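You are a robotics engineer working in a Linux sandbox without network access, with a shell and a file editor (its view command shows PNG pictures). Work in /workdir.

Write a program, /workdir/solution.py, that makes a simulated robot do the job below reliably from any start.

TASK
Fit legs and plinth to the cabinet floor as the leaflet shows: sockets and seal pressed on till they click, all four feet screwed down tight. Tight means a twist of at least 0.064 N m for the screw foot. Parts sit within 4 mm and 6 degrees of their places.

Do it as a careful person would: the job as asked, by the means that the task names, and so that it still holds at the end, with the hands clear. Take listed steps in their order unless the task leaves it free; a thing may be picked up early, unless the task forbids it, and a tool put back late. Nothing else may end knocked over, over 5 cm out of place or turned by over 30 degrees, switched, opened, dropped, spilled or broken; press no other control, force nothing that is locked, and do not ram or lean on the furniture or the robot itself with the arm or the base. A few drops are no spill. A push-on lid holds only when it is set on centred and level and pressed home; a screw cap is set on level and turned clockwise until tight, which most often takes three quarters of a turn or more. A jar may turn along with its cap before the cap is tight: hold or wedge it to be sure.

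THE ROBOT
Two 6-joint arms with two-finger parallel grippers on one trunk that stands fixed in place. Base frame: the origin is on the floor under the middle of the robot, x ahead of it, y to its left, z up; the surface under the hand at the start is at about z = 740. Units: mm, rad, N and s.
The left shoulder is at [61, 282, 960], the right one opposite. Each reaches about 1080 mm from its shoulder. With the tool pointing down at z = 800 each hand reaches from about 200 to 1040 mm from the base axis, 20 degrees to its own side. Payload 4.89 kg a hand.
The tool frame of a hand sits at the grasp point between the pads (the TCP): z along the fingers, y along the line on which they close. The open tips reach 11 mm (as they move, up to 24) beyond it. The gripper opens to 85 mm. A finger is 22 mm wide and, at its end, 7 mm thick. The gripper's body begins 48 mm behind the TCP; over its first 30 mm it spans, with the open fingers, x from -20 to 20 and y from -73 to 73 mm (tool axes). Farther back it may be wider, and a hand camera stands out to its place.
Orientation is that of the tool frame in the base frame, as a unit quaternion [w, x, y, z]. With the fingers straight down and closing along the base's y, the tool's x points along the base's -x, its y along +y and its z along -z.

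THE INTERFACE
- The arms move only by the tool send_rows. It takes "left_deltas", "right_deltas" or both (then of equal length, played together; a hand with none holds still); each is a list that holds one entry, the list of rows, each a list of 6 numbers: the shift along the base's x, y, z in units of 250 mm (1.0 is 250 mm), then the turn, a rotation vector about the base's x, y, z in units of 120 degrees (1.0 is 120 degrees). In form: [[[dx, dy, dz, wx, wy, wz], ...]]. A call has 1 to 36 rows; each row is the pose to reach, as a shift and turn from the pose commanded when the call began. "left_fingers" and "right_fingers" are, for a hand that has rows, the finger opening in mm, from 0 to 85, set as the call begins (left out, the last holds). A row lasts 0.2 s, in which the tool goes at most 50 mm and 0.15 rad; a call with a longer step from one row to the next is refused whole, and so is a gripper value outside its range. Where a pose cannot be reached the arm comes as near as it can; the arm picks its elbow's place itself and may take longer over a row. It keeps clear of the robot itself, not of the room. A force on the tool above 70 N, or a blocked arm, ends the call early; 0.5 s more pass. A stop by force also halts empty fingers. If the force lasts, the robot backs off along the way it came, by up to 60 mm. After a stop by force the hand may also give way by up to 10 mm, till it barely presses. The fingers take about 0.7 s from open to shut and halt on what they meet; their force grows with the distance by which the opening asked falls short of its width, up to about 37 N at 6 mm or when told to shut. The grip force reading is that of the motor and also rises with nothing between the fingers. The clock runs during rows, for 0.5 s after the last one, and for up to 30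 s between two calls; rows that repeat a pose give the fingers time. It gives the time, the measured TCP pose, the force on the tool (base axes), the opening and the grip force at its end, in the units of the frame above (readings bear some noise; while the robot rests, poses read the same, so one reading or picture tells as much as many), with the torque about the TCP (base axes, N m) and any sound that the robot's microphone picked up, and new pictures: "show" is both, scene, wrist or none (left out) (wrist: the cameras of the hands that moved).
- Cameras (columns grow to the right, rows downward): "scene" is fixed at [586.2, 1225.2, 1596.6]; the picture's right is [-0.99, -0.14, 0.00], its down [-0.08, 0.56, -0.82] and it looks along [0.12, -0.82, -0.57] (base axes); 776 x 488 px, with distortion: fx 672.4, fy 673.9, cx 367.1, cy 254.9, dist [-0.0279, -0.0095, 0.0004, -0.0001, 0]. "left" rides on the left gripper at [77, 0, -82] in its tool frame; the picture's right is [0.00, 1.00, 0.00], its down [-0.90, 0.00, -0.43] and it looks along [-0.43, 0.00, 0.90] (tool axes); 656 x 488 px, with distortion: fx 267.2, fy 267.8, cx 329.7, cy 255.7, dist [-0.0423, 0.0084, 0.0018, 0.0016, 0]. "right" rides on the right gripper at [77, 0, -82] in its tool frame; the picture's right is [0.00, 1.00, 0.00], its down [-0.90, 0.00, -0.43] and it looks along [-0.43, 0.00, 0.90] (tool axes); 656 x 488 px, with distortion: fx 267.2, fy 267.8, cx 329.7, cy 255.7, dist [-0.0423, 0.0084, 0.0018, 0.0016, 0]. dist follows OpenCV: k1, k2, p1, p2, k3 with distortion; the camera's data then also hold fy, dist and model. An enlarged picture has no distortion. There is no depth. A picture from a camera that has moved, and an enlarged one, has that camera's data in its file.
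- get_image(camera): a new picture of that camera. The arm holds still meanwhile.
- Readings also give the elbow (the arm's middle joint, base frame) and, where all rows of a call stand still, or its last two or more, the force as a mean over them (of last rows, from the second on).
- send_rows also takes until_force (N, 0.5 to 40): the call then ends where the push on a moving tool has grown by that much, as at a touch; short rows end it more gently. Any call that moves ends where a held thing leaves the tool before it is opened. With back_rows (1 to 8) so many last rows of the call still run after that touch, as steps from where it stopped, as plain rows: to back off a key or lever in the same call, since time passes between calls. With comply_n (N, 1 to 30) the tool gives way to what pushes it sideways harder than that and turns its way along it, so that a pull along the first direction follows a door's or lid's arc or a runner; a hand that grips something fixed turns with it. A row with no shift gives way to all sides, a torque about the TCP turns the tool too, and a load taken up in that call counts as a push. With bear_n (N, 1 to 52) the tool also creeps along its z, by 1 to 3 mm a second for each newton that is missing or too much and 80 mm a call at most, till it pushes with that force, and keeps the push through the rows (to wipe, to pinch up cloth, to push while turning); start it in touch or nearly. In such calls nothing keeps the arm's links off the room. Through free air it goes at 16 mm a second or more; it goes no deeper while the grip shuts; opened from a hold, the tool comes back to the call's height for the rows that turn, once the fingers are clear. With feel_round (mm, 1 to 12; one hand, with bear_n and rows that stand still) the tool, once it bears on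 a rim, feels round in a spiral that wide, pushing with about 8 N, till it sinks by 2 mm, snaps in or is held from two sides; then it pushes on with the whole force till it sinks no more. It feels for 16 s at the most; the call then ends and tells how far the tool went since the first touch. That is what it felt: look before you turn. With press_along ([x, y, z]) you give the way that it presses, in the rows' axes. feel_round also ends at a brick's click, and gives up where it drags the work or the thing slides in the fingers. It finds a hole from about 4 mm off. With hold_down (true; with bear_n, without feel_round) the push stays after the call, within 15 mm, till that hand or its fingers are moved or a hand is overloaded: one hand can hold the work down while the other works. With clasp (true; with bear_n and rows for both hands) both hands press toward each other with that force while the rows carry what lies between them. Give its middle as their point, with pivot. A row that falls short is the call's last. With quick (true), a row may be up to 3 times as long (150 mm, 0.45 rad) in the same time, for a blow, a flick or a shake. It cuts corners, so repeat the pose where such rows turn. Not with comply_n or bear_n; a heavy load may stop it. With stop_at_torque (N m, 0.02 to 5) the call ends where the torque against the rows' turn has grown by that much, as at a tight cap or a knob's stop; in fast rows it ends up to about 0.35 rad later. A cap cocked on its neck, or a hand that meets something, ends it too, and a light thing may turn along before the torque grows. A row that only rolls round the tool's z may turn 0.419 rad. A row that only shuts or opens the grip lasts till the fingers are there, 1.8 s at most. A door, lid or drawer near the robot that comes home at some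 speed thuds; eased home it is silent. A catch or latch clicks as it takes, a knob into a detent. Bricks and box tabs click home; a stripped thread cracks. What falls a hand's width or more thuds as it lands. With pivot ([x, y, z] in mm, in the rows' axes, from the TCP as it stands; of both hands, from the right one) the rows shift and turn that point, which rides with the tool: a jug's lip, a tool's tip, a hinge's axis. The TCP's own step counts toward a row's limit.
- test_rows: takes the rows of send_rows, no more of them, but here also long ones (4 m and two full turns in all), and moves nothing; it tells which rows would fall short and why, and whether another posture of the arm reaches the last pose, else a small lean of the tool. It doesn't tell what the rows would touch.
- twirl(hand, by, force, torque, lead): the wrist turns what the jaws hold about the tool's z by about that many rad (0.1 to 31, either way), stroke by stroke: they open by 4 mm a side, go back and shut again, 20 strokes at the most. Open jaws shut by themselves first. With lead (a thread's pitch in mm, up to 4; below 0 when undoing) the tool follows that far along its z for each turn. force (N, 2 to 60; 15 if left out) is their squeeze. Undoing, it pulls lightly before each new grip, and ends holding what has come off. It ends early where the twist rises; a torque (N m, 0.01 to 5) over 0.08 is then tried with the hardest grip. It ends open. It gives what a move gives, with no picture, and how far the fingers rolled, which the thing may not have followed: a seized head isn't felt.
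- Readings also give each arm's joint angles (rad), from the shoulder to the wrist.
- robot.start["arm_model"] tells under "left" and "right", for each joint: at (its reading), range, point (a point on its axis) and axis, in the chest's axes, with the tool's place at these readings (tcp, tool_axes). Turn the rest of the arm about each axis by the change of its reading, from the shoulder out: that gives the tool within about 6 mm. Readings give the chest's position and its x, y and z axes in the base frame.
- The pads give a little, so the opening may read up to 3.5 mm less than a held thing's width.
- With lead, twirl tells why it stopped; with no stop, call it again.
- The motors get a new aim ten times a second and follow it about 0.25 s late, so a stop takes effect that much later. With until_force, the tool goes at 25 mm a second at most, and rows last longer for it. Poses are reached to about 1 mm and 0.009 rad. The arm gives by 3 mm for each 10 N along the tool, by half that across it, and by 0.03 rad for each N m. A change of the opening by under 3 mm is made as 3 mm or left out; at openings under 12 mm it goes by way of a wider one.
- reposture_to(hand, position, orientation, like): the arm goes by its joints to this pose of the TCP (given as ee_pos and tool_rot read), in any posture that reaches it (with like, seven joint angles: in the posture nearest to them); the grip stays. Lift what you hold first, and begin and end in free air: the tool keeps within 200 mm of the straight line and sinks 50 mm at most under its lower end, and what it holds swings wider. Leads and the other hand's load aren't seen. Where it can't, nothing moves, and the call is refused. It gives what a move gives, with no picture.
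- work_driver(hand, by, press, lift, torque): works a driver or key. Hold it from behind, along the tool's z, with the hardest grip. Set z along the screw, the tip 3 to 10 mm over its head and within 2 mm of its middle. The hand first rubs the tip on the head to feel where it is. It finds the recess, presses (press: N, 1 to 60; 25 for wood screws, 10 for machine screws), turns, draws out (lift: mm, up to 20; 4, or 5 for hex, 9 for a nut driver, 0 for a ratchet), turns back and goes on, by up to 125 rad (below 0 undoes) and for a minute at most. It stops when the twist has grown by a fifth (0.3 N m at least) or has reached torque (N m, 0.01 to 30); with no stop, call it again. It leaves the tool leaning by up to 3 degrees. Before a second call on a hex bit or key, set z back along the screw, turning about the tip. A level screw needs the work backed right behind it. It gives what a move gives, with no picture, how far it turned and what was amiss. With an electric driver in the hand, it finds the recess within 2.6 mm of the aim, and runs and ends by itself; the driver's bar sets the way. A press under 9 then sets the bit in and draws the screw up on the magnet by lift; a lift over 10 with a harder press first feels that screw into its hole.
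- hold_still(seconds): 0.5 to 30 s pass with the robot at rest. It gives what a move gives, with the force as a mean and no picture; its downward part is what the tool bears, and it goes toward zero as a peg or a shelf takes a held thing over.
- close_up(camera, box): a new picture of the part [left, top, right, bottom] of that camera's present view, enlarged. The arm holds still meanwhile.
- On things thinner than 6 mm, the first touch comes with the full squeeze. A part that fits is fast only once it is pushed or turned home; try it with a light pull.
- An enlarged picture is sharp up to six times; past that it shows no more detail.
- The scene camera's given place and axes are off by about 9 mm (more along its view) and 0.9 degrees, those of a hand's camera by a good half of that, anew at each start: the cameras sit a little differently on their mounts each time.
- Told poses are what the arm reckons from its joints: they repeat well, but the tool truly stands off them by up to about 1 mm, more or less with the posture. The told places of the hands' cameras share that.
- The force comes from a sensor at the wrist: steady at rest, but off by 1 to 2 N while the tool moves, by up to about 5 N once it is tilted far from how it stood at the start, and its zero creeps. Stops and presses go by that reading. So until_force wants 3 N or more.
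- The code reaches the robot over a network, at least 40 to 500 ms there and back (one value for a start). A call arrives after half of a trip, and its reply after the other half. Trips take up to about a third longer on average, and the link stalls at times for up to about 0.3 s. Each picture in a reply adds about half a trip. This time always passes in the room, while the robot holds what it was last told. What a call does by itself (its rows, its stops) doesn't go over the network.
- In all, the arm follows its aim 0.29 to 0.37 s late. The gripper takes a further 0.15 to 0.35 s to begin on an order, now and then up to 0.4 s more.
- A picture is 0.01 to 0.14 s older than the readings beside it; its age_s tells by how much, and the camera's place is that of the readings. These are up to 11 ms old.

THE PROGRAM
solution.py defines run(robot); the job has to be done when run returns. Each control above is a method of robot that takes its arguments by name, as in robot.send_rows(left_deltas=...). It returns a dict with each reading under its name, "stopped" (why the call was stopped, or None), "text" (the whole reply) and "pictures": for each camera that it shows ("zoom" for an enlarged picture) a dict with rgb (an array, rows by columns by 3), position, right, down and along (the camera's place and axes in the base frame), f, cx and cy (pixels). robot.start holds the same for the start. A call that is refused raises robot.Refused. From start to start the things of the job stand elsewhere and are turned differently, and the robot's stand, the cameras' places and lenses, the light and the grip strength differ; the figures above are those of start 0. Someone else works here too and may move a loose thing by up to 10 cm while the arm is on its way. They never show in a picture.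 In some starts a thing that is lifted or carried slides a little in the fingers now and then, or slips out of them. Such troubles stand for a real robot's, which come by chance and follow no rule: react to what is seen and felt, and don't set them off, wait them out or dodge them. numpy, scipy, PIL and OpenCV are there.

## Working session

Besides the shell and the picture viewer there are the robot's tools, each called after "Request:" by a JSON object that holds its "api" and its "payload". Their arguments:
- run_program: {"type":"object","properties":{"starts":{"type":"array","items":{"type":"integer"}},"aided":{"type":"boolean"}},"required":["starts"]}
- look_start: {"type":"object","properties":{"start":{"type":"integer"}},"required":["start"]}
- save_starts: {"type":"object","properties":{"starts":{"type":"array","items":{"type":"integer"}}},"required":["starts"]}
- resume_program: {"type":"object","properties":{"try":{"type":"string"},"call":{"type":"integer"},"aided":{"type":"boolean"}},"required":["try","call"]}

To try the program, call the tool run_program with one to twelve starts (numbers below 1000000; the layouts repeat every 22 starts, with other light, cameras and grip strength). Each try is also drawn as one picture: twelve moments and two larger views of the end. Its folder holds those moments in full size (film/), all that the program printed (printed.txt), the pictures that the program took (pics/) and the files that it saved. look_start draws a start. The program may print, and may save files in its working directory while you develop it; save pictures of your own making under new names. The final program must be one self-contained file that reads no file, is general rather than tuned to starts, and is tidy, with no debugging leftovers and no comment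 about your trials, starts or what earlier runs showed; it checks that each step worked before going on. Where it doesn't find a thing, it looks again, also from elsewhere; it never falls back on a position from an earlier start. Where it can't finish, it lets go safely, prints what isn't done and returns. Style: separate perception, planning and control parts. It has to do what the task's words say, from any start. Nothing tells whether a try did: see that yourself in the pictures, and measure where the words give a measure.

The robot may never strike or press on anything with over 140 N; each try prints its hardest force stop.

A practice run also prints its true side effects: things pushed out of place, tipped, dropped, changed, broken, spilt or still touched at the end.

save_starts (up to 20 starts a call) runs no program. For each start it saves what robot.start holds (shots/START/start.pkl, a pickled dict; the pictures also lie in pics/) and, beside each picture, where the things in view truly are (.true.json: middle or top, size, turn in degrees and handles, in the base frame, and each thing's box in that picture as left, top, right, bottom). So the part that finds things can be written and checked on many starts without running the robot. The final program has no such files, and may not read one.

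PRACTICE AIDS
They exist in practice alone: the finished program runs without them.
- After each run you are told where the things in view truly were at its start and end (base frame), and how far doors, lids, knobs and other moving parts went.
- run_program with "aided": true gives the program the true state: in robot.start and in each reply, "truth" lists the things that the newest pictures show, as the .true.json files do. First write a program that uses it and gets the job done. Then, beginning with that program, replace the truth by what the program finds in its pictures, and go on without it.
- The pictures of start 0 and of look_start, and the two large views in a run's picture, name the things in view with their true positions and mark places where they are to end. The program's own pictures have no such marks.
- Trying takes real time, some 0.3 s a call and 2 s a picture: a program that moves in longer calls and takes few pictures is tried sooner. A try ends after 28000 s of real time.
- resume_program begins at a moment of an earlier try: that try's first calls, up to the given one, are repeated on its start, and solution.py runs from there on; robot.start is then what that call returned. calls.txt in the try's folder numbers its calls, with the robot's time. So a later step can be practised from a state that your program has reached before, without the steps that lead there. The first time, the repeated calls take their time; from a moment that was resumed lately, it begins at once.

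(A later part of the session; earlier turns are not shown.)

```bash
cd /workdir; cat src/b_perception.py | sed -n 401,740p
```

```text
    def long_proposals(self, shape):
        """Poses that lay a long shape along each large lump of the hull, and over its colour."""
        labels, count = ndimage.label(self.fill > 0.5, np.ones((3, 3, 3)))
        sizes = np.bincount(labels.ravel())[1:]
        poses = []
        for label in 1 + np.argsort(-sizes)[:3]:
            points = apply(self.frame, np.argwhere(labels == label) * self.STEP)
            if len(points) < 150:
                break
            _, axes = np.linalg.eigh(np.cov(points.T))
            frame = np.eye(4)
            level = np.cross(UP, axes[:, 2]) / norm(np.cross(UP, axes[:, 2]))
            frame[:3, :3] = np.array([axes[:, 2], level, np.cross(axes[:, 2], level)]).T
            local = points @ frame[:3, :3]
            frame[:3, 3] = frame[:3, :3] @ np.percentile(local, (2, 98), axis=0).mean(0)
            laid = [frame @ shift(y=aside) @ turn("x", roll) @ shift(z=-shape.middle[2])
                    for aside in (0, -13, 13) for roll in (0, 90)]
            views = best_views(self.views, frame[:3, 3])
            poses.append(laid + [fit_colour(shape, guess, views, self.known) for guess in laid[:2]])
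        return poses


def fit_colour(shape, guess, views, known):
    """Move a shape until its main body covers as much of its colour as it can, and little else."""
    corners, gains = next(shape.solids.corners()), []
    for view in views:
        colour = tones_of(view)[shape.tone]
        gain = colour - (1 - colour) * ~(view.blind | view.silhouette(known))
        gains.append(cv2.resize(gain, None, fx=0.5, fy=0.5, interpolation=cv2.INTER_AREA))

    def cover(pose):
        total = 0.0
        for view, gain in zip(views, gains):
            pixels = view.project(apply(pose, corners))[0].clip(-2e3, 2e3)
            outline = cv2.convexHull(np.rint(pixels * 4 - 2).astype(np.int32))
            mask = cv2.fillConvexPoly(np.zeros(gain.shape, np.uint8), outline, 1, shift=3)
            total += cv2.mean(gain, mask)[0] * cv2.countNonZero(mask)
        return total

    best = cover(guess), guess
    moves = np.r_[np.eye(6), -np.eye(6)] * (1, 1, 1, 1 / 60, 1 / 150, 1 / 150)
    for step in np.repeat((16, 8, 4, 2), 5):
        for move in step * moves:
            pose = best[1] @ nudge(np.eye(4), move, corners.mean(0))
            best = max(best, (cover(pose), pose), key=lambda pair: pair[0])
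    return best[1]


@functools.lru_cache(maxsize=None)
def template(shape):
    """Turns of a shape about its centre, with points inside it and just around it for each."""
    step = 12 if shape is TUBE else 18
    rolls = [0] if shape.round else np.arange(0, 360 / shape.folds, step)
    turns = np.array([
        turn("z", bearing) @ turn("y", tilt) @ turn("z", roll - bearing)
        for tilt in np.linspace(0, 180, 2 * round(90 / step) + 1)
        for bearing in np.linspace(0, 360, max(1, round(360 * np.sin(np.radians(tilt)) / step)),
                                   endpoint=False)
        for roll in rolls])
    points = shape.middle + np.random.default_rng(0).uniform(-1, 1, (20000, 3)) * shape.radius
    depth = np.maximum(shape.solids.distance(points), -shape.bore.distance(points))
    turns = turns @ shift(*-points[depth < 0].mean(0))
    ways = np.array([(turn("z", 137.5 * i) @ turn("y", rise))[:3, 0]
                     for i, rise in enumerate(np.linspace(-35, 25, 70))])
    corners = apply(turns, np.concatenate(list(shape.solids.corners())))
    rim = np.stack([corners[np.arange(len(turns)), (corners @ way).argmax(1)] for way in ways], 1)
    return turns, apply(turns, points[(depth < -1) & (depth > -7)][:70]), rim + 4 * ways


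def best_views(views, point, count=8):
    """The views that show a point largest."""
    seeing = [view for view in views if view.read(view.blind, point[None])[1][0]]
    return sorted(seeing, key=lambda view: norm(view.eye - point) / view.f)[:count]


def levelled(shape, pose):
    """The pose turned about its middle, till the axis that is most nearly upright is quite so."""
    axis = pose[:3, np.abs(pose[2, :3]).argmax()]
    righting = Rotation.align_vectors(UP, axis * np.sign(axis[2]))[0].as_rotvec()
    return nudge(pose, np.r_[0, 0, 0, righting], shape.centre(pose))


def best_fit(shape, guesses, views, others):
    """The best fit from rough guesses, and from the turned poses that it is easily taken for."""
    middle, rounds = shape.centre(guesses[0]), (11, 7, 4, 2.5, 1.5)
    views, others = best_views(views, middle), others.near(middle, shape.radius + 60)
    best = max((fit_edges(shape, guess, views, others, rounds) for guess in guesses),
               key=lambda fit: fit.merit)
    if best.quality < 0.24:
        return best
    rivals = [best] + [fit_edges(shape, best.pose @ twist, views, others, (6, 3, 1.5))
                       for twist in shape.lookalikes]
    rivals += [fit_edges(shape, levelled(shape, fit.pose), views, others, rounds[1:],
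                         (10, 10, 10, 0.005, 0.005, 0.3))
               for fit in sorted(rivals, key=lambda fit: -fit.merit)[:4]]
    best = max(rivals, key=lambda fit: fit.rank)
    for step in (40, 40, 20, 10) if shape.long else ():
        slid = [fit_edges(shape, best.pose @ shift(way * step), views, others, (6, 3, 1.5))
                for way in (-1, 1)]
        best = max([best] + slid, key=lambda fit: fit.rank)
    return best


def find_things(wanted, views, floor, region, known):
    """Find things in a region of the floor's frame; wanted is a list of their shapes.

    Clear cases are taken first, and what is left is searched for with more and more care.
    """
    wanted, found = list(wanted), []
    fixed = (BENCH + TRAY + FIXTURES + FLOOR.solids).grown(-1).moved(floor)
    panel = box(-142, 142, -162, 162, -18, 12).moved(floor)
    for tone in ("blue", "white", "red", "grey"):
        hull = None
        for each, least in ((1, 0.5), (4, 0.45), (12, 0.42), (36, 0.36)):
            shapes = [shape for shape in dict.fromkeys(wanted) if shape.tone == tone]
            if not shapes:
                break
            hull = hull or Hull(tone, views, floor, region,
                                known + panel if tone == "white" else known)
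            fits = [(shape, best_fit(shape, guesses, views, known + fixed)) for shape in shapes
                    for guesses in hull.proposals(shape, wanted.count(shape) + min(2 + each // 2, 8), each)]
            for shape, fit in sorted(fits, key=lambda pair: -pair[1].merit):
                skin = apply(fit.pose, shape.skin)
                clash = (known.distance(skin) < 0) | (fixed.distance(skin) < -3)
                rests = (known + fixed).distance(skin).min() < 6
                if shape in wanted and fit.quality > least and clash.mean() < 0.06 and rests:
                    wanted.remove(shape)
                    found.append(Thing(shape, fit.pose))
                    log('  found', shape.name, shape.centre(fit.pose).round(1), f'lean {lean(fit.pose):.0f} q {fit.quality:.2f}')  # DEV
                    known += shape.solids.moved(fit.pose)
                    hull.clear(shape.solids.moved(fit.pose))
    return found


@dataclass(eq=False)
class Thing:
    """A part of the kit, or another thing in the room."""
    shape: Shape
    pose: np.ndarray
    seat: int = None      # the number of the seat that it has been fitted to
    fast: bool = False    # it has snapped in or is screwed down
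    jammed: bool = False  # it sits on a seat, but does not go home

    @property
    def centre(self):
        return self.shape.centre(self.pose)

    @property
    def skin(self):
        return apply(self.pose, self.shape.skin)

    @property
    def solids(self):
        return self.shape.solids.moved(self.pose)


class Scene:
    """Where things are believed to be."""

    REGION = (-215, -600, -30), (330, 600, 130)

    def __init__(self, floor):
        self.floor = Thing(FLOOR, floor)
        self.leaflet = None
        self.things = []
        self.missed = []   # places where a thing has been looked for in vain
        self.spurned = []  # tool poses at which a hand has failed to take hold

    def loose(self, shape=None):
        return [thing for thing in self.things
                if thing.seat is None and shape in (None, thing.shape)]

    def fitted(self, shape=None):
        return [thing for thing in self.things
                if thing.seat is not None and shape in (None, thing.shape)]

    def missing(self):
        """The shapes of the parts whose place is not known."""
        return [shape for shape, seats in SEATS.items()
                for _ in seats[sum(thing.shape is shape for thing in self.things):]]

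    def vacant(self):
        """The seats that are still to be filled, in the leaflet's order."""
        filled = [(thing.shape, thing.seat) for thing in self.fitted()]
        return [(shape, number) for shape, seats in SEATS.items() for number in range(len(seats))
                if (shape, number) not in filled]

    def seat(self, shape, number):
        """Where a part belongs; the seal's place is on the board, wherever that stands."""
        boards = self.fitted(BOARD) if shape is SEAL else []
        base = boards[0].pose @ inv(SEATS[BOARD][0]) if boards else self.floor.pose
        return base @ SEATS[shape][number]

    def place(self, thing):
        """Where on the floor a fitted part belongs."""
        return thing.shape.twin_near(self.floor.pose @ SEATS[thing.shape][thing.seat], thing.pose)

    def astray(self, *limits):
        """The fitted parts that are off their places by more than so many mm or degrees."""
        return [thing for thing in self.fitted()
                if np.any(np.greater(thing.shape.differs(thing.pose, self.place(thing)), limits))]

    def rise_over_seat(self, thing, number):
        """How high a thing is over a seat; infinite if it is not in line with it."""
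        seat = self.seat(thing.shape, number)
        offset = thing.centre - thing.shape.centre(seat)
        in_line = norm(offset[:2]) < 6 and thing.shape.differs(thing.pose, seat)[1] < 6
        return offset[2] if in_line and offset[2] > -5 else np.inf

    def marks(self, shape, number):
        """The host of a part, with those of its edge points that lie where the part enters."""
        zone = JOINTS[shape].zone.moved(self.seat(shape, number))
        edges = [(host, apply(host.pose, host.shape.edges[:, :3]))
                 for host in [self.floor] + self.fitted()]
        found = [(host, points[zone.distance(points) < 0]) for host, points in edges]
        return max(found, key=lambda pair: len(pair[1]))

    def furniture(self):
        """What stands fixed, or the room in which the leaflet may stand while it is not found."""
        fixed = (BENCH + TRAY + FIXTURES).moved(self.floor.pose)
        if self.leaflet:
            return fixed + self.leaflet.solids
        return fixed + box(200, 495, -600, 600, -90, 240).moved(self.floor.pose)

    def obstacles(self, but=None):
        return self.furniture() + joined(thing.solids for thing in [self.floor] + self.things
                                         if thing is not but)

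    def headroom(self):
        """The room in which a thing may stand unseen, and which an empty hand keeps out of."""
        return box(-400, 700, -800, 800, -400, 112).moved(self.floor.pose)

    def refit(self, thing, views, slack, guesses=(), reaches=((3, 1.5, 1), (7, 4, 2, 1.5, 1))):
        """Fit a thing anew, near to where it is believed to be or to other guesses."""
        others = self.obstacles(thing).near(thing.centre, thing.shape.radius + 150).grown(-1)
        fits = [fit_edges(thing.shape, guess, views, others, rounds, slack)
                for guess in (thing.pose, *guesses) for rounds in reaches]
        return max(fits, key=lambda fit: fit.quality * fit.samples ** 0.15 + 0.05 * (fit is fits[0]))

    def gone(self, things, views):
        """Those of the things that near views should show in their places, but do not."""
        gone = []
        for thing in things:
            near = [view for view in best_views(views, thing.centre)
                    if norm(view.eye - thing.centre) < 440]
            fit = self.refit(thing, near, (1.5, 0.03),
                             reaches=[(3, 1.5) if thing.seat is None else (6, 3, 1.5)])
            doubted = any(norm(thing.centre - place) < 4 for place in self.missed)
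            if fit.samples > 60 and fit.quality < 0.45: log("   watch", thing.shape.name, thing.seat, thing.centre.round(), f"{fit.quality:.2f}/{fit.samples}")  # DEV
            if fit.samples > 60 and fit.quality < 0.25 and not doubted:
                gone.append(thing)
        return gone

    def forget(self, thing):
        self.things.remove(thing)
        self.missed.append(thing.centre)

    def follow_floor(self, views):
        """The tray lies loose; if it has been shifted, the floor and its parts have gone along."""
        floor, views = self.floor, best_views(views, self.floor.centre, 6)
        slack, reaches = (30, 30, 0.05, 1e-4, 1e-4, 0.1), [(14, 8, 4, 2)]
        fit = self.refit(floor, views, slack, reaches=reaches)
        log(f"  floor q {fit.quality:.2f}/{fit.samples}", diff(FLOOR, floor.pose, fit.pose))  # DEV
        if fit.quality < 0.35:
            around = [floor.pose @ shift(x, y) @ turn("z", yaw)
                      for x, y, yaw in grid(range(-48, 49, 16), range(-48, 49, 16), (-6, 0, 6))]
            fit = self.refit(floor, views, slack, around, reaches)
            log(f"  floor q {fit.quality:.2f}/{fit.samples}", diff(FLOOR, floor.pose, fit.pose))  # DEV
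        shifted = norm(floor.skin - apply(fit.pose, FLOOR.skin), axis=1).max() > 5
        if shifted and fit.quality > 0.38 and fit.samples > 150:
            self.move_floor(fit.pose)

    def move_floor(self, pose):
        move = pose @ inv(self.floor.pose)
        for thing in [self.floor] + self.fitted():
            thing.pose = move @ thing.pose

    def gauge(self, views):
        """Measure the floor and the plinth in the same pictures; tell whether they show.

        What the arm and its camera are off by then hardly enters the plinth's place on the floor.
        """
        base = self.refit(Thing(BASE, self.floor.pose), views, (3, 3, 2, 0.002, 0.002, 0.02))
        log(f"  base q {base.quality:.2f}/{base.samples}", diff(FLOOR, self.floor.pose, base.pose))  # DEV
        if base.quality < 0.35:
            return False
        self.move_floor(base.pose)
        for board in self.fitted(BOARD):
            fit = self.refit(board, views, (3, 3, 0.5, 0.01, 0.02, 0.1))
            log(f"  gauge board q {fit.quality:.2f}/{fit.samples}", diff(BOARD, self.place(board), fit.pose))  # DEV
            if fit.quality < 0.35:
                return False
            board.pose = fit.pose
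        for seal in self.fitted(SEAL):
            seal.pose = self.seat(SEAL, 0)
        return True

    def gauge_clip(self, clip, view):
        """Measure how far a fitted clip is turned on its tube; tell whether it shows."""
        place = self.place(clip)
        fit = self.refit(clip, [view], (2, 2, 0.3, 0.004, 0.004, 0.05),
                         [place @ turn("z", yaw) for yaw in range(-12, 13, 3)], [(3, 1.5, 1, 1)])
        log(f"  gauge clip {clip.seat} q {fit.quality:.2f}/{fit.samples}", diff(CLIP, place, fit.pose))  # DEV
        snap("pin", view, CLIP, fit.pose)  # DEV
        if fit.quality > 0.35:
            clip.pose = place @ turn("z", heading(inv(place) @ fit.pose))
        return fit.quality > 0.35 or fit.samples < 50

    def find_seated(self, views):
        """A part that is nowhere else to be found may sit on the seat that is next in turn."""
        for shape, number in self.vacant()[:1]:
            thing = Thing(shape, self.seat(shape, number))
            if shape in self.missing() and all(norm(thing.centre - other.centre) > 20
                                               for other in self.loose(shape)):
                fit = self.refit(thing, best_views(views, thing.centre), (2, 0.03),
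                                 [shift(z=rise) @ thing.pose for rise in (5, 10, 15)])
                log(f"  seated? {shape.name} q {fit.quality:.2f}/{fit.samples}", diff(shape, thing.pose, fit.pose))  # DEV
                if fit.quality > 0.5:
                    self.things.append(Thing(shape, fit.pose))

    def discover(self, views):
        """Bring the scene up to date with pictures taken from many sides."""
        floor = self.floor.pose
        for view in views:
            view.tray = tray_colour(view, floor)
        views = [view for view in views if view.tray is not None]
        if not self.leaflet:
            pose = find_leaflet(views, floor)
            self.leaflet = None if pose is None else Thing(LEAFLET, pose)
        for thing in self.gone([thing for thing in self.things if not thing.fast], views):
            self.forget(thing)
        known = joined(thing.solids for thing in [self.leaflet, *self.things] if thing)
        self.things += find_things(self.missing(), views, floor, self.REGION, known)
        self.find_seated(views)
```

```bash
cd /workdir; cat src/c_planning.py
```

```text
# ======================================================================================
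# Planning
# ======================================================================================

class Load:
    """What moves with a hand: the hand itself and maybe a thing that it holds."""

    def __init__(self, gap, shape=None, grasp=None):
        self.points = hand_skin(round(gap))
        if shape:
            self.points = np.r_[self.points, apply(inv(grasp), shape.skin)]
        self.middle = (self.points.min(0) + self.points.max(0)) / 2
        self.radius = norm(self.points - self.middle, axis=1).max()

    def gaps(self, pose, obstacles):
        """How far it stays from each obstacle; from those far off, at least that far."""
        gaps = obstacles.distances(apply(pose, self.middle[None]))[:, 0] - self.radius
        near = gaps < 25
        gaps[near] = obstacles.only(near).distances(apply(pose, self.points)).min(1)
        return gaps

    def clearance(self, pose, obstacles):
        return self.gaps(pose, obstacles).min()


def arm_gaps(kinematics, joints, obstacles):
    centres, radii = kinematics.balls(joints)
    return (obstacles.distances(centres) - radii).min(1)


def vantage(mount, target, bearing, slant, distance):
    """The tool pose from which its camera sees a target above the fingers.

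    The camera looks toward the bearing, slanted from straight down by that many degrees.
    """
    tool = turn("z", bearing) @ turn("y", 17 - slant) @ FINGERS_DOWN
    sight = (turn("z", bearing) @ turn("y", -slant))[:3, :3] @ -UP
    tool[:3, 3] = target - distance * sight - tool[:3, :3] @ mount[:3, 3]
    return tool


def joint_line(kinematics, a, b):
    """Joint angles along a straight move of the joints, a quarter of a fast row apart."""
    shares = np.linspace(0, 1, 13)
    poses = [kinematics.chain(a + share * (b - a))[0] for share in shares]
    steps = [max(norm(q[:3, 3] - p[:3, 3]) / 10.5, norm(turn_between(p, q)) / 0.034, 1e-6)
             for p, q in zip(poses, poses[1:])]
    done = np.r_[0, np.cumsum(steps)]
    return a + np.outer(np.interp(spaced(0, done[-1], 1), done, shares), b - a)


def raised(kinematics, pose, height):
    """The pose lifted to a height, and drawn in as far as the arm's reach needs."""
    inward = (kinematics.base - pose[:3, 3]) * (1, 1, 0)
    for back in range(0, 200, 10):
        lifted = shift(*(back * inward / norm(inward) + (height - pose[2, 3]) * UP)) @ pose
        if kinematics.solve(lifted)[1] > 2:
            return lifted
    return pose


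def plan_path(kinematics, start, goal, load, obstacles, berth=0.5):
    """Tool poses, one to a row, from the present joint angles to a goal, each with its clearance.

    The path is as low as the obstacles allow, and its rows are shorter where it is tight. It
    dwells at its corners, as the arm lags behind and would cut them.
    """
    def gaps(joints):
        pose = kinematics.chain(joints)[0]
        return pose, np.minimum(load.gaps(pose, obstacles),
                                arm_gaps(kinematics, joints, obstacles) + 10)

    end, room = kinematics.solve(goal)
    if room < 0 or gaps(end)[1].min() < berth:
        return None
    ends = gaps(start), gaps(end)

    def leg(a, b, margin):
        steps, rows, i = joint_line(kinematics, a, b), [], 0
        while True:
            pose, free = gaps(steps[i])
            needs = [gap - 2 + margin / 100 * norm(pose[:3, 3] - at[:3, 3]) for at, gap in ends]
            if (free < np.minimum(margin, np.minimum(*needs))).any():
                return None
            rows.append((pose, free.min()))
            if i == len(steps) - 1:
                return rows + rows[-1:] * (len(steps) > 2)
            i = min(i + int(np.clip(free.min() / 5, 1, 4)), len(steps) - 1)

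    first = ends[0][0]
    top = max(first[2, 3], goal[2, 3])
    routes = [(-1, [])] + [(rise, [raised(kinematics, pose, top + rise) for pose in (first, goal)])
                           for rise in (0, 30, 60, 100, 150, 210, 280)]
    offers = itertools.product(((26, 0), (16, 45), (8, 125), (2, 330)), routes)
    for (margin, _), (_, vias) in sorted(offers, key=lambda offer: offer[0][1] + offer[1][0]):
        corners = [start, *(kinematics.solve(via)[0] for via in vias), end]
        legs = list(itertools.takewhile(
            bool, (leg(a, b, margin) for a, b in zip(corners, corners[1:]))))
        if len(legs) == len(corners) - 1:
            return sum(legs, [])[1:-1] + [(goal, ends[1][1].min())]
    return None


def above(kinematics, tool, load, room):
    """A pose over the given one in which a load is clear of the room's top."""
    height = apply(room.frames[0], room.halves * UP)[0, 2] + 18
    rise = max(height - apply(tool, load.points)[:, 2].min(), 0)
    return raised(kinematics, tool, tool[2, 3] + rise)


APPROACH = 55.0  # how far a hand comes in along its fingers, and goes away
LIFT = 45.0      # how far a thing is lifted straight up
REGRASP = 5.0    # the cost of setting a thing down and taking it anew

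# Where the fingers may pinch: a frame, the directions about its z in which they may close, the
# width there, how far the tips may go beyond its origin (best first), and a cost. The costly
# sites serve to right a part that has fallen over.
ALL_ROUND, ALONG_X, ALONG_Y = range(0, 360, 15), (90, 270), (0, 180)
GRIP_SITES = {
    SOCKET: [(shift(z=18), ALL_ROUND, 44, (11, 6), 0), (shift(z=22), ALL_ROUND, 44, (6,), 0.5),
             (shift(z=2.5), ALONG_Y, 50, (12, 6), 2), (shift(z=2.5), ALONG_X, 66, (12, 6), 2)],
    TUBE: [(shift(z=64), ALL_ROUND, 32, (18, 12, 7), 0), (shift(z=84), ALL_ROUND, 32, (12,), 1.5),
           (shift(z=36), ALL_ROUND, 32, (10,), 1.5), (shift(z=25), ALL_ROUND, 32, (7,), 3.5),
           (shift(z=7), ALONG_X + ALONG_Y, 22, (7,), 3.5)],
    CLIP: [(shift(z=7), ALL_ROUND, 42, (5.3, 2.4), 0), (shift(37, 0, 4), ALONG_Y, 13, (6, 2.4), 9)],
    FOOT: [(shift(z=29), ALL_ROUND, 54, (14, 7), 0), (shift(z=12), ALL_ROUND, 40, (9,), 1),
           (shift(z=8), ALL_ROUND, 40, (7,), 4)],
    BOARD: [(shift(x, 0, 95), ALONG_Y, 16, (18,), (x / 30) ** 2) for x in range(-80, 81, 20)]
    + [(shift(x, 26, 42.5), ALONG_X, 27, (10, 7), 25) for x in (-100, 100)],
    SEAL: [(shift(x, 0, 7), ALONG_Y, 23, (9, 5.3, 2.4), (x / 50) ** 2) for x in range(-140, 141, 20)]
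    + [(shift(x, y, 7) @ turn("x", 90), ALONG_Y, 14, (6,), 15)
       for x in (-60, 0, 60) for y in (-7, 7)],
}
TILTS = [0, 180] + [side * tilt for side in (-1, 1)
                    for tilt in (*range(10, 61, 10), *range(75, 180, 15))]


@dataclass
class Grasps:
    """The ways to hold a shape: tool poses in its frame, the widths gripped and their costs."""
    poses: np.ndarray
    widths: np.ndarray
    costs: np.ndarray


@functools.lru_cache(maxsize=None)
def grasps_of(shape):
    found = []
    for site, directions, width, depths, cost in GRIP_SITES[shape]:
        hand, skin = hand_solids(width + 3), np.r_[hand_skin(width + 3), hand_skin(width + 18)]
        for tilt, (rank, depth) in itertools.product(TILTS, enumerate(depths)):
            # A shallow grip of a slanted hand takes the thing near the pads' leading corners.
            aside = 6 * np.sign(round(np.sin(np.radians(2 * tilt)), 2)) * (depth < 6.5)
            slanted = (turn("y", tilt) @ FINGERS_DOWN
                       @ shift(aside, 0, depth - finger_reach(width)))
            for direction in directions:
                pose = site @ turn("z", direction) @ slanted
                if (shape.solids.distance(apply(pose, skin)).min() > 1
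                        and hand.distance(apply(inv(pose), shape.skin)).min() > 1):
                    blinding = ramp(shape.solids.distance(apply(pose, LENS[None]))[0], 42, 18)
                    found.append((pose, width, cost + 0.5 * rank + 6 * blinding))
    return Grasps(*map(np.array, zip(*found)))


class Station:
    """A pose of a thing, with what it costs each arm to hold it there by each of its grasps."""

    def __init__(self, arms, shape, pose, obstacles, rise=LIFT, extra=0.0, seat=None, grasps=None):
        self.arms, self.pose, self.rise, self.seat = arms, pose, rise, seat
        self.obstacles, self.near = obstacles, obstacles.near(shape.centre(pose), 330)
        self.grasps = grasps or grasps_of(shape)
        self.tools = pose @ self.grasps.poses
        self.costs = np.full((len(arms), len(self.tools)), np.inf)
        down = self.tools[:, 2, 2] < 0.1
        tools = self.tools[down]
        stops = np.array([tools, shift(z=rise) @ tools, tools @ shift(z=-APPROACH)])
        for costs, arm in zip(self.costs, arms):
            joints, room = arm.kinematics.solve(stops)
            costs[down] = (np.where(room.min(0) > 1, 2 * ramp(room.min(0), 16, 1), np.inf)
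                           + ((180 - lean(tools)) / 60) ** 2 + (joints[0, :, 5] / 3) ** 2)
        self.costs += extra
        self.crowding = functools.lru_cache(maxsize=None)(self.crowding)

    def crowding(self, grasp):
        """What it costs that the hand comes near other things, and how wide it may open."""
        tool, width = self.tools[grasp], self.grasps.widths[grasp]

        def gaps(poses, opening):
            least = np.full(len(self.near.halves), np.inf)
            for pose in poses:
                if least.min() > 1:
                    points = apply(pose, hand_skin(opening))
                    least = np.minimum(least, self.near.distances(points).min(1))
            return least

        shares = np.array([0, 0.3, 0.65, 1])
        shut = gaps((shift(z=rise) @ tool for rise in self.rise * shares), width)
        for opening, cost in ((width + 18, 0), (width + 8, 2)) if shut.min() > 1 else ():
            wide = gaps((tool @ shift(z=-back) for back in APPROACH * shares), opening)
            if wide.min() > 1:
                return cost + ramp(np.minimum(shut, wide), 7, 1).sum(), opening
        self.costs[:, grasp] = np.inf
        return np.inf, None

    def surcharge(self, number, grasp):
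        """The costs of an arm's grasp that take long to work out."""
        cost, _ = self.crowding(grasp)
        if cost < np.inf:
            kinematics = self.arms[number].kinematics
            joints, _ = kinematics.solve(self.tools[grasp])
            if arm_gaps(kinematics, joints, self.obstacles).min() < 4:
                cost = self.costs[number, grasp] = np.inf
        return cost


@dataclass
class Transfer:
    """One arm takes a thing by one grasp and brings it to a station."""
    thing: Thing
    arm: object
    grasp: np.ndarray
    width: float
    openings: tuple  # of the fingers, before they take the thing and as they let it go
    lift: float
    end: Station
    cost: float


def transfer_bounds(start, ends):
    return np.array([end.costs for end in ends]) + start.costs + start.grasps.costs


def best_transfer(thing, start, ends, limit=np.inf):
    """The cheapest transfer from a station to any of the others, if one is under the limit."""
    bounds, best, patience = transfer_bounds(start, ends), None, 80
    for index in np.argsort(bounds, axis=None):
        which, number, grasp = np.unravel_index(index, bounds.shape)
        cost, patience = bounds[which, number, grasp], patience - (best is not None)
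        if cost >= limit or not patience:
            break
        cost += start.surcharge(number, grasp)
        if cost < limit:
            cost += ends[which].surcharge(number, grasp)
        if cost < limit:
            limit = cost
            best = Transfer(thing, start.arms[number], start.grasps.poses[grasp],
                            start.grasps.widths[grasp],
                            (start.crowding(grasp)[1], ends[which].crowding(grasp)[1]),
                            start.rise, ends[which], cost)
    return best


def start_station(arms, scene, thing):
    """The station where a thing lies; it is lifted until it is free of what it sits in or on."""
    obstacles = scene.obstacles(thing)
    free = (rise for rise in (LIFT, 70, 95) if obstacles.distance(thing.skin + (rise - 10) * UP).min() > -2)
    tools = thing.pose @ grasps_of(thing.shape).poses
    extra = sum(8 * ramp(norm(tools[:, :3, 3] - tool[:3, 3], axis=1), 40, 15)
                * ramp(np.abs(tools[:, :3, 1] @ tool[:3, 1]), 0.6, 0.9) for tool in scene.spurned)
    return Station(arms, thing.shape, thing.pose, obstacles, next(free, LIFT), extra)


def seat_stations(arms, scene, shape, seat, obstacles):
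    """The stations at which a part may be let go on a seat."""
    joint, grasps = JOINTS[shape], grasps_of(shape)
    extra = ((180 - lean(grasps.poses)) / joint.slant) ** 2
    if shape is SEAL:
        extra += (grasps.poses[:, 0, 3] / 38) ** 2
    if shape is TUBE:
        eye = (grasps.poses @ arms[0].mount)[:, :3, 3]
        extra += 8 * ramp(np.hypot(eye[:, 0], eye[:, 1]) / np.abs(eye[:, 2] - 24), 0.55, 0.3)
    return [Station(arms, shape, scene.seat(shape, seat) @ twin @ release, obstacles,
                    joint.entry - release[2, 3] + 15, extra + cost, seat)
            for twin in shape.twins() for release, cost in joint.releases]


def resting_turns(thing):
    """The ways in which a thing can be set down, each with the height from which it settles.

    One that has fallen over may also be laid on its side, or be let go leaning toward upright.
    """
    if lean(thing.pose) < 45:
        return [(np.eye(4), 0)]
    up = thing.pose[2, :3]
    rolls = [turn("z", roll - np.degrees(np.arctan2(up[1], up[0]))) for roll in range(0, 360, 90)]
    others = {
        SOCKET: [(turn("x", 97 * way), 0) for way in (-1, 1)]
        + [(turn("y", 45 * way), 10) for way in (-1, 1)],
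        TUBE: [(turn("y", -90) @ roll, 0) for roll in rolls],
        CLIP: [(turn(axis, angle * way), 10)
               for axis, angle in (("x", 55), ("y", 50), ("y", 66)) for way in (-1, 1)],
        FOOT: [(turn("y", -74) @ roll, 0) for roll in rolls],
        SEAL: [(turn("x", angle * way), height)
               for angle, height in ((40, 10), (95, 45)) for way in (-1, 1)]}
    return [(np.eye(4), 0)] + others.get(thing.shape, [])


def resting_places(scene, thing, on_floor=True):
    """Poses, with their costs, in which a thing is set down: left, right and on the floor."""
    shape, obstacles = thing.shape, scene.obstacles(thing)
    spots = grid(np.arange(-90, 121, 10.0), np.arange(-540, 541, 10.0), [0.0])
    side = np.abs(spots[:, 1])
    spots[:, 2] = np.select([side < 150, side < 445], [0, TRAY_Z], BENCH_Z)
    spots = spots[(np.abs(side - 150) > 50) & (np.abs(side - 445) > 50)]
    places = apply(scene.floor.pose, spots)
    merit = (sum(obstacles.distance(places + UP * height) for height in (40, 80, 120))
             - 0.05 * np.abs(spots[:, 0] + 50) - 0.02 * np.abs(spots[:, 1]))
    corners = np.concatenate(list(shape.solids.corners()))
    for zone in [spots[:, 1] > 150, spots[:, 1] < -150] + [spots[:, 2] == 0] * on_floor:
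        place = places[zone][merit[zone].argmax()]
        near = obstacles.near(place, shape.radius + 40)
        for (rest, height), yaw in itertools.product(resting_turns(thing), range(0, 360, 30)):
            pose = turn("z", heading(scene.floor.pose) + yaw) @ rest @ shift(*-shape.middle)
            pose = shift(*place - UP * apply(pose, corners)[:, 2].min()) @ pose
            skin = apply(pose, shape.skin)
            under = skin * (1, 1, 0) + UP * (place[2] - 1)
            if near.distance(skin + 10 * UP).min() > 9 and np.mean(near.distance(under) < 0) > 0.85:
                yield shift(z=height) @ pose, 2 * height


def rest_stations(arms, scene, thing, on_floor=True, grasps=None):
    obstacles = scene.obstacles(thing)
    return [Station(arms, thing.shape, pose, obstacles, extra=cost, grasps=grasps)
            for pose, cost in resting_places(scene, thing, on_floor)]


def in_the_way(scene, shape, seat):
    """The loose things that lie on a seat or close beside it."""
    part = shape.solids.moved(scene.seat(shape, seat))
    return [thing for thing in scene.loose()
            if part.distance(thing.skin).min() < 20 and thing.centre[2] > scene.floor.pose[2, 3]]


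def plan_clearing(arms, scene, thing):
    """A transfer that takes a thing out of the way."""
    rests = rest_stations(arms, scene, thing, on_floor=False)
    return rests and best_transfer(thing, start_station(arms, scene, thing), rests)


def plan_adjustment(arms, scene, thing):
    """A transfer that shifts a fitted part to its place without lifting it."""
    goal = follow_marks(thing.pose, thing.skin, apply(scene.place(thing), thing.shape.skin))
    start, end = (Station(arms, thing.shape, pose, scene.obstacles(thing), 0)
                  for pose in (thing.pose, goal))
    return best_transfer(thing, start, [end])


def plan_rests(scene, transfer):
    """Stations at which a hand can set down what it holds, best first."""
    held = Grasps(transfer.grasp[None], np.array([transfer.width]), np.zeros(1))
    rests = rest_stations([transfer.arm], scene, transfer.thing, grasps=held)
    offers = [(rest.costs[0, 0] + rest.surcharge(0, 0), rest) for rest in rests
              if rest.costs[0, 0] < np.inf]
    return [rest for cost, rest in sorted(offers, key=lambda offer: offer[0]) if cost < np.inf]


def plan_transfer(arms, scene, shape, seat):
    """The next transfer toward a seat, for whichever loose part gets there most easily.

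    It ends on the seat, or at a resting place from where a better grasp can be had.
    """
    blocking = in_the_way(scene, shape, seat)
    for thing in blocking:
        if thing.shape is not shape or len(blocking) > 1:
            return plan_clearing(arms, scene, thing)
    things = blocking or scene.loose(shape)
    ends = seat_stations(arms, scene, shape, seat, scene.obstacles(*blocking))
    starts = [start_station(arms, scene, thing) for thing in things]
    best, limit = None, np.inf
    for thing, start in zip(things, starts):
        best = best_transfer(thing, start, ends, limit) or best
        limit = best.cost if best else limit
    for thing, start in zip(things, starts):
        if limit < REGRASP + 5:
            break
        rests = rest_stations(arms, scene, thing)
        detours = [30 + lean(rest.pose) / 5 if lean(rest.pose) < lean(thing.pose) - 30 else np.inf
                   for rest in rests]
        bounds = [transfer_bounds(start, [rest]).min() + REGRASP
                  + min(transfer_bounds(rest, ends).min(), detour)
                  for rest, detour in zip(rests, detours)]
        for k in np.argsort(bounds)[:40 if best else None]:
            first = bounds[k] < limit and best_transfer(thing, start, [rests[k]], limit - REGRASP)
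            if first:
                second = best_transfer(thing, rests[k], ends, limit - REGRASP - first.cost)
                first.cost += REGRASP + (second.cost if second else detours[k])
                if first.cost < limit:
                    best, limit = first, first.cost
    return best


def plan_lookouts(arm, transfer, marks, obstacles):
    """Poses near the seat from which the camera sees the marks past what is held, best first."""
    shape, end = transfer.thing.shape, transfer.end
    hover = shift(z=end.rise) @ end.pose @ transfer.grasp
    hiders = (finger_solids(transfer.width + 4) + PALM
              + shape.solids.grown(3).moved(inv(transfer.grasp)))
    fixed = obstacles.near(marks.mean(0), 250).grown(-1.5)
    offers = []
    for offset in grid(np.arange(-80, 81, 20), np.arange(-80, 81, 20), (0, 20, 45)):
        tool = shift(*offset) @ hover
        if arm.kinematics.solve(tool)[1] > 2:
            view = arm.sight(tool)
            seen = (view.frames(*view.project(marks), 20)
                    & ~(hiders.moved(tool) + fixed).hide(marks, view.eye))
            offers.append((seen.mean() - norm(offset) / 400, tool))
    least = min(arm.load.clearance(hover, obstacles) - 1, 9)
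    for _, tool in sorted(offers, key=lambda offer: -offer[0]):
        down = (arm.load.clearance(shift(z=rise) @ tool, obstacles) for rise in range(20, 81, 12))
        over = (arm.load.clearance(blend(tool, hover, k / 4), obstacles) for k in range(4))
        if all(gap > 11 for gap in down) and all(gap > least for gap in over):
            yield tool


def plan_from_above(arms, point, pad, opening, obstacles):
    """The arm and the most upright tool pose that bring a point of the tool onto a given point.

    pad(slant) is that point in the tool's frame.
    """
    for slant in (*range(12), *range(15, 46, 5)):
        offers = []
        for arm in arms:
            way = point - arm.kinematics.base
            tool = (shift(*point) @ spin([0, 0, np.arctan2(way[1], way[0])]) @ turn("y", -slant)
                    @ FINGERS_DOWN @ shift(*-np.array(pad(slant))))
            room = arm.kinematics.solve(np.array([tool, shift(z=20) @ tool]))[1].min()
            if room > 1.5 and Load(opening).clearance(tool, obstacles) > 1:
                offers.append((room, arm, tool))
        if offers:
            return max(offers, key=lambda offer: offer[0])[1:]
    return None


def follow_marks(pose, marks, moved):
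    """The pose shifted and turned on the level, as the marks have moved."""
    a, b = marks - marks.mean(0), moved - moved.mean(0)
    yaw = np.arctan2(np.cross(a, b)[:, 2].sum(), (a * b)[:, :2].sum())
    return nudge(pose, np.r_[(moved - marks).mean(0)[:2], 0, 0, 0, yaw], marks.mean(0))
```

```bash
cd /workdir; cat src/d_control.py; sed -n 1,260p src/e_job.py
```

```text
# ======================================================================================
# Control
# ======================================================================================

class Trouble(Exception):
    """A step did not work out as planned."""


class Arm:
    """One arm with its gripper and its camera."""

    def __init__(self, robot, side):
        self.robot, self.side = robot, side
        self.kinematics = Kinematics(robot.start, side)
        self.note(robot.start)
        self.sample = View(robot.start["pictures"][side])
        self.mount = inv(self.pose) @ self.sample.told
        self.correction = np.eye(4)
        self.load = Load(WIDE_OPEN)
        self.width = None
        self.sounds = []

    def note(self, reply):
        """Take over the readings of a reply."""
        side, self.reply = self.side, reply
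        self.pose = shift(*reply[side + "_ee_pos"])
        self.pose[:3, :3] = Rotation.from_quat(np.roll(reply[side + "_tool_rot"], -1)).as_matrix()
        self.joints = np.array(reply[side + "_joint angles"])[Kinematics.FREE]
        self.gap = reply[side + "_finger_gap"]
        self.force = np.array(reply.get(side + "_mean force", reply[side + "_force"]))

    def solids(self):
        _, corners = self.kinematics.chain(self.joints)
        return (hand_solids(round(self.gap)).moved(self.pose)
                + joined(rod_between(a, b, 65).grown(10) for a, b in zip(corners, corners[1:])))

    def sight(self, tool):
        """A view that only tells where things would show with the tool in this pose."""
        self.sample.pose = tool @ self.mount @ self.correction
        return self.sample

    def view(self, picture):
        hand = (finger_solids(round(self.gap)) + PALM).moved(self.pose)
        return View(picture, self.correction, hand)

    def look(self):
        return self.view(self.robot.get_image(camera=self.side)["pictures"][self.side])

    def zoom(self, points):
        """An enlarged picture that frames these points."""
        size = self.sample.size
        pixels = self.sight(self.pose).project(points)[0].clip(0, size)
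        half = np.clip(((np.ptp(pixels, axis=0) + 30) / size).max(), 1 / 5, 0.98) * size / 2
        middle = np.clip((pixels.min(0) + pixels.max(0)) / 2, half, size - half)
        frame = [int(value) for value in (*(middle - half), *(middle + half))]
        return self.view(self.robot.close_up(camera=self.side, box=frame)["pictures"]["zoom"])

    def call(self, name, **arguments):
        """Give the robot an order; tell whether it was carried out to its end."""
        try:
            self.note(getattr(self.robot, name)(**arguments))
        except self.robot.Refused as refusal:
            raise Trouble(f"the robot refused: {refusal}") from None
        text = self.reply["text"]
        self.sounds += [line for line in text.splitlines() if line.startswith("heard")]
        if self.reply["stopped"] or "out of reach" in text or "heard" in text or "leant" in text:  # DEV
            log("    !", [l[:130] for l in text.splitlines() if any(k in l for k in ("stopped", "leant", "reach", "heard", "felt", "roll", "stroke", "feel"))])  # DEV
        CLOCK[0] = self.reply["clock"]  # DEV
        if self.width and self.gap < self.width - 7:
            self.width = None
            raise Trouble(f"the {self.side} hand has lost what it held")
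        return not (self.reply["stopped"] or "out of reach" in text or "leant" in text)

    def play(self, poses, fingers=None, **options):
        """Send the tool through poses, one to a row; tell whether it got to the last."""
        if fingers is not None:
            options[self.side + "_fingers"] = float(fingers)
        while poses:
            lead = self.line(poses[0], 48, 0.145)[:-1]
            batch = list(itertools.takewhile(
                lambda pose: norm(turn_between(self.pose, pose)) < 2.8, (lead + poses)[:36]))
            poses = (lead + poses)[len(batch):]
            rows = [np.r_[(pose[:3, 3] - self.pose[:3, 3]) / 250,
                          turn_between(self.pose, pose) / np.radians(120)].tolist()
                    for pose in batch]
            if not self.call("send_rows", **{self.side + "_deltas": [rows]}, **options):
                return False
        return True

    def line(self, goal, step, angle=0.06):
        rows = max(norm(goal[:3, 3] - self.pose[:3, 3]) / step,
                   norm(turn_between(self.pose, goal)) / angle, 1e-6)
        return [blend(self.pose, goal, share) for share in spaced(0, 1, 1 / rows)[1:]]

    def pass_through(self, poses, **options):
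        """Go through poses that should be free; if the arm is held up, it backs off a little."""
        passed = [self.pose] + poses
        if (self.play(poses + poses[-1:], **options)
                and norm(poses[-1][:3, 3] - self.pose[:3, 3]) < 5):
            return
        gaps = [norm(pose[:3, 3] - self.pose[:3, 3]) for pose in passed]
        behind = [k for k in range(np.argmin(gaps)) if gaps[k] > 6]
        if behind:
            self.play(self.line(passed[behind[-1]], 10), until_force=15)
        raise Trouble(f"the {self.side} arm was stopped on its way")

    def follow(self, path, wary=False):
        """Follow a planned path; with a load, or where it is tight, slowly and only to a touch."""
        wary = wary or self.width is not None
        tight = ndimage.maximum_filter1d([wary or gap < 12 for _, gap in path], 3)
        for slow, stretch in itertools.groupby(zip(tight, path), key=lambda row: row[0]):
            self.pass_through([pose for _, (pose, _) in stretch],
                              **({"until_force": 10} if slow else {}))

    def move(self, goal):
        """Go straight to a pose nearby, and make up for what the arm falls short."""
        self.pass_through(self.line(goal, 10, 0.04), until_force=10)
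        if norm(goal[:3, 3] - self.pose[:3, 3]) > 0.2 or norm(turn_between(self.pose, goal)) > 2e-3:
            self.play([goal] * 2)

    def way_to(self, goal, obstacles, berth=0.5):
        return plan_path(self.kinematics, self.joints, goal, self.load, obstacles, berth)

    def travel(self, goal, obstacles, wary=False):
        path = self.way_to(goal, obstacles)
        if path is None:
            raise Trouble(f"there is no free way for the {self.side} arm")
        self.follow(path, wary)

    def grope(self, goal, force, step=5.0):
        """Go slowly to a pose, but stop at a touch; tell whether the way was free."""
        return self.play(self.line(goal, step), until_force=force)

    def grip(self, width):
        """Shut the fingers; tell whether they hold something of that width."""
        self.play([self.pose], fingers=0)
        self.width = width if abs(self.gap + 1 - width) < 4 else None
        return self.width is not None

    def open(self, opening):
        self.width, self.load = None, Load(opening)
        if abs(self.gap - opening) > 1.5:
            self.play([self.pose], fingers=opening)

    def weigh(self):
        """The steady reading of the force sensor."""
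        self.play([self.pose] * 2)
        return self.force

    def press(self, force, poses=None, **options):
        """Bear straight down, standing still or going through poses."""
        self.play(poses or [self.pose] * 12, bear_n=float(force), press_along=[0, 0, -1], **options)

    def unload(self, zero):
        """Let the arm spring back, till the tool bears no more than it did in free air."""
        for _ in range(6):
            strain = (self.weigh() - zero)[2]
            if strain < 3:
                break
            self.play([shift(z=0.33 * (strain - 1)) @ self.pose] * 2)

    def heard(self, *words):
        return any(word in sound for sound in self.sounds for word in words)


# ======================================================================================
# The job
# ======================================================================================

# Views of the floor that calibrate a camera: bearing (toward the other arm), slant, distance.
CALIBRATION_VIEWS = [(-30, 25, 330), (0, 45, 400), (0, 10, 300), (50, 30, 340), (100, 30, 340)]
# Views of an arm's own side of the kit: a point in the floor's frame, then as above.
SURVEY_VIEWS = [((30, 320), 90, 35, 400), ((30, 320), 45, 35, 400), ((30, 320), 0, 40, 420),
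                ((-60, 320), 0, 5, 340), ((150, 200), 0, 28, 340), ((150, 420), 0, 22, 340),
                ((30, 320), -60, 35, 400)]
# Views around the place where a thing was lost.
SEARCH_VIEWS = [(-70, 35, 360), (-25, 40, 380), (0, 8, 330), (30, 40, 380), (80, 35, 360)]
# Views in which a long part shows with both of its ends.
LONG_VIEWS = [(-65, 35, 330), (0, 15, 330), (65, 35, 330)]
# The view from straight above in which the clips' pins show between the feet and the plinth.
PIN_VIEW = (-150, 0, 230)

SNAPS = ("snap", "click")
TOLERANCE = 4, 6    # mm and degrees by which a part may be off its place
PLAY = 2.2, 4       # beyond which it is shifted there
FOOT_PITCH = 3.0    # mm for each turn
FOOT_TORQUE = 0.25  # N m; well over what counts as tight, as the wrist's sensor is not exact


class Surveyor:
    """Moves the cameras about, and keeps the scene true to what they show."""

    def __init__(self, robot):
        self.robot = robot
        self.arms = [Arm(robot, side) for side in ("left", "right")]
        self.scene = None
        self.doubts = []    # places near which things have got lost
        self.stale = False  # whether the whole scene is in doubt
        self.rounds = itertools.cycle((0, 17, -17))

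    def other(self, arm):
        return self.arms[1 - self.arms.index(arm)]

    def nearest(self, point):
        return min(self.arms, key=lambda arm: norm(point - arm.kinematics.base))

    def obstacles(self, arm, but=None):
        return self.scene.obstacles(but) + self.other(arm).solids()

    def fly(self, arm, goal):
        """Take an empty hand to a pose, if it can be done high over all that may have moved."""
        path = arm.way_to(goal, self.obstacles(arm) + self.scene.headroom())
        if path:
            arm.follow(path)
        else:
            arm.travel(goal, self.obstacles(arm))

    def park(self, arm):
        place = shift(420, 580 * arm.kinematics.sign, 1020) @ FINGERS_DOWN
        if norm(arm.pose[:3, 3] - place[:3, 3]) > 20:
            self.fly(arm, place)

    def take_turn(self, arm):
        self.park(self.other(arm))

    def look_at(self, arm, target, bearing, slant, distance):
        """Pictures of a point from the given side, or from as near to that as the arm gets."""
        way = target - arm.kinematics.base
        wanted = np.array([-arm.kinematics.sign * bearing, slant, distance])
        easy = np.array([np.degrees(np.arctan2(way[1], way[0])), 55, 450])
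        for share in (0, 0.15, 0.3, 0.5, 0.75):
            tool = vantage(arm.mount, target, *(wanted + share * (easy - wanted)))
            path = arm.way_to(tool, self.obstacles(arm) + self.scene.headroom(), 18)
            if path:
                arm.follow(path)
                arm.open(WIDE_OPEN)
                return [arm.look()]
        return []

    def look_round(self, arm, target, sights):
        self.take_turn(arm)
        return [view for sight in sights for view in self.look_at(arm, target, *sight)]

    def locate_floor(self):
        """The floor's rough pose, from the first pictures or from more with the hands turned."""
        pictures = self.robot.start["pictures"]
        views = [arm.view(pictures[arm.side]) for arm in self.arms]
        for bearing in (30, 60, 0, None):
            floor = find_floor(views, 740 - BENCH_Z)
            if floor is not None:
                return floor
            for arm in self.arms if bearing is not None else ():
                aside = turn("z", -arm.kinematics.sign * bearing) @ turn("y", -15) @ FINGERS_DOWN
                arm.travel(shift(*arm.pose[:3, 3] + 20 * UP) @ aside, self.other(arm).solids())
                views.append(arm.look())
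        raise Trouble("the cabinet floor is not in sight")

    def calibrate(self, arm):
        """Find how the arm's camera sits, and the floor with it; returns the pictures taken."""
        floor, views = self.scene.floor, []
        for spin_by in (0, 20, -20):
            for bearing, slant, distance in CALIBRATION_VIEWS:
                views += self.look_at(arm, floor.centre, bearing + spin_by, slant, distance)
            result = calibrate(views, floor.pose)
            if result:
                arm.correction, floor.pose = result
                log("calibrated", arm.side, len(views), arm.correction[:3, 3].round(2), floor.pose[:3, 3].round(2))  # DEV
                for view in views:
                    view.correct(arm.correction)
                return views
        raise Trouble("the holes of the cabinet floor cannot be made out")

    def survey(self):
        """Look over the whole kit with both hands, each time from somewhat other sides."""
        views, spin_by = [], next(self.rounds)
        first = self.scene is None
        if first:
            self.scene = Scene(self.locate_floor())
        for arm in self.arms[::-1]:
            self.take_turn(arm)
            if first:
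                views += self.calibrate(arm)
            for (x, y), bearing, *sight in SURVEY_VIEWS:
                target = apply(self.scene.floor.pose, np.array([[x, y * arm.kinematics.sign, 0]]))
                views += self.look_at(arm, target[0], bearing + spin_by, *sight)
        self.scene.follow_floor(views)
        self.scene.discover(views)
        self.stale = False

    def search(self, place):
        """Look all round a place where a thing has got lost."""
        place = np.r_[place[:2], self.scene.floor.pose[2, 3]]
        self.scene.discover(self.look_round(self.nearest(place), place, SEARCH_VIEWS))

    def lose(self, thing):
        if thing in self.scene.things and not thing.fast:
            self.scene.forget(thing)
            self.doubts.append(thing.centre)

    def find_lost(self):
        """Look for what has got lost, and everywhere if the next part is still not known."""
        doubted = bool(self.doubts)
        while self.doubts:
            place = self.doubts.pop()
            if self.scene.missing() and not self.stale:
                log("  search", place.round(), [s.name for s in self.scene.missing()])  # DEV
                self.search(place)
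        lacking = any(not self.scene.loose(shape) for shape, _ in self.scene.vacant()[:1])
        if self.stale or lacking or doubted and self.scene.missing():
            log("  survey", [s.name for s in self.scene.missing()])  # DEV
            self.survey()

    def watch(self, arm):
        """Make sure that the loose things in sight are still where they were."""
        gone = self.scene.gone([thing for thing in self.scene.loose() if not thing.fast],
                               [arm.look()])
        for thing in gone:
            self.lose(thing)
        if gone:
            raise Trouble(f"a {gone[0].shape.name} has moved")

    def inspect(self, arm, thing, slack, guesses=()):
        """Measure a thing anew from close by."""
        views = [arm.zoom(thing.skin)]
        fit = self.scene.refit(thing, views, slack, guesses)
        log(f"  inspect q {fit.quality:.2f}/{fit.samples}", diff(thing.shape, thing.pose, fit.pose))  # DEV
        snap("look", views[0], thing.shape, fit.pose)  # DEV
        if fit.quality < 0.33:
            self.lose(thing)
            raise Trouble(f"the {thing.shape.name} is not where it was thought to be")
        thing.pose = fit.pose

    def examine(self, arm, thing):
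        """Measure a long part from several sides, as its ends do not show from close by."""
        views = self.look_round(arm, thing.centre, LONG_VIEWS)
        fit = best_fit(thing.shape, [thing.pose], views, self.scene.obstacles(thing).grown(-1))
        log(f"  examine q {fit.quality:.2f}/{fit.samples}", diff(thing.shape, thing.pose, fit.pose))  # DEV
        if fit.quality < 0.36 or np.any(np.greater(thing.shape.differs(fit.pose, thing.pose), 10)):
            self.lose(thing)
            raise Trouble(f"the {thing.shape.name} is not where it was thought to be")
        thing.pose = thing.shape.twin_near(fit.pose, thing.pose)

    def gauge(self, arm):
        """Measure the front of the floor in the frame of an arm, and how the clips are turned."""
        front = apply(self.scene.floor.pose, np.array([[85, 0, 45]]))[0]
        seen = self.scene.gauge(self.look_round(arm, front, LONG_VIEWS))
        arm = self.nearest(front)
        if seen and self.look_round(arm, front, [PIN_VIEW]):
            seen = all(self.scene.gauge_clip(clip, arm.zoom(clip.skin))
                       for clip in self.scene.fitted(CLIP))
        if not seen:
            self.stale = True
            raise Trouble("the fitted parts are not where they were thought to be")

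    def check_grasp(self, transfer):
        """See how a thing truly sits in the hand; returns how far it has slid in the fingers."""
        arm, thing, shape = transfer.arm, transfer.thing, transfer.thing.shape
        thing.pose = arm.pose @ inv(transfer.grasp)
        pads = (arm.pose @ (0, 0, finger_reach(transfer.width) - 10, 1))[:3]
        drops = range(0, 40 if shape in (TUBE, BOARD) else 20, 8)
        slack = (0.6, 0.008) if shape.long else (1, 1, 1, 0.03, 0.03, 0.3 if shape.round else 0.03)

        def slide(pose):
            return norm(apply(pose @ inv(thing.pose), pads[None]) - pads)

        guesses = [shift(z=-drop) @ thing.pose for drop in drops[1:]]
        guesses += [thing.pose @ turn("z", roll) for roll in (-30, -15, 15, 30) if shape is TUBE]
        views = [arm.zoom(thing.skin)]
        fit = self.scene.refit(thing, views, slack, guesses)
        if fit.quality < 0.62 or slide(fit.pose) > 8:
            guesses = [nudge(thing.pose, np.r_[-drop * UP, swing * arm.pose[:3, 1]], pads)
                       for drop in drops for swing in np.radians(range(-28, 29, 7))]
            log(f"  first q {fit.quality:.2f}/{fit.samples}", diff(thing.shape, thing.pose, fit.pose, arm.pose))  # DEV
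            fit = self.scene.refit(thing, [arm.look()], (3, 0.1), guesses + [fit.pose])
            log(f"  slid? q {fit.quality:.2f}/{fit.samples}", diff(thing.shape, thing.pose, fit.pose, arm.pose))  # DEV
            views = [arm.zoom(apply(fit.pose, shape.skin))]
            fit = self.scene.refit(thing, views, slack, [fit.pose])
        log(f"  in hand q {fit.quality:.2f}/{fit.samples}", diff(thing.shape, thing.pose, fit.pose, arm.pose))  # DEV
        snap("hand", views[0], thing.shape, fit.pose)  # DEV
        if fit.quality < 0.33:
            return np.inf if fit.samples > 50 else 0.0
        slid = slide(fit.pose)
        thing.pose, transfer.grasp = fit.pose, inv(fit.pose) @ arm.pose
        arm.load = Load(transfer.width, shape, transfer.grasp)
        return slid

    def measure_host(self, arm, host, marks):
        """Where the marks of a host truly are, if they can be made out."""
        views = [arm.zoom(host.skin if host.shape is BOARD else marks)]
        slack = np.r_[2, 2, 0.7, np.array([0.5, 0.5, 2]) / host.shape.radius]
        fit = self.scene.refit(host, views, slack)
        log(f"  host q {fit.quality:.2f}/{fit.samples}", diff(host.shape, host.pose, fit.pose))  # DEV
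        snap("host", views[0], host.shape, fit.pose)  # DEV
        if fit.quality > 0.35 and fit.samples > 10:
            return apply(fit.pose @ inv(host.pose), marks)
        if fit.quality < 0.2 and fit.samples > 15:
            self.stale = True
            raise Trouble(f"the {host.shape.name} is not where it was thought to be")
        return None

    def locate_seat(self, transfer):
        """Carry a part near its seat, and find where it is to be let go."""
        arm, thing, end = transfer.arm, transfer.thing, transfer.end
        host, marks = self.scene.marks(thing.shape, end.seat)
        obstacles, visited = self.obstacles(arm, thing), []
        for tool in itertools.islice(plan_lookouts(arm, transfer, marks, obstacles), 40):
            fresh = all(norm(tool[:3, 3] - place) > 35 for place in visited)
            path = fresh and len(visited) < 3 and arm.way_to(tool, obstacles)
            if path:
                arm.follow(path)
                visited.append(tool[:3, 3])
                if self.check_grasp(transfer) == np.inf:
                    raise Trouble(f"the {thing.shape.name} has swung round in the fingers")
                if thing.shape is BOARD:
                    break
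                moved = self.measure_host(arm, host, marks)
                if moved is not None:
                    return follow_marks(end.pose, marks, moved)
        if not visited:
            raise Trouble(f"there is no free way to the seat of the {thing.shape.name}")
        return end.pose
```

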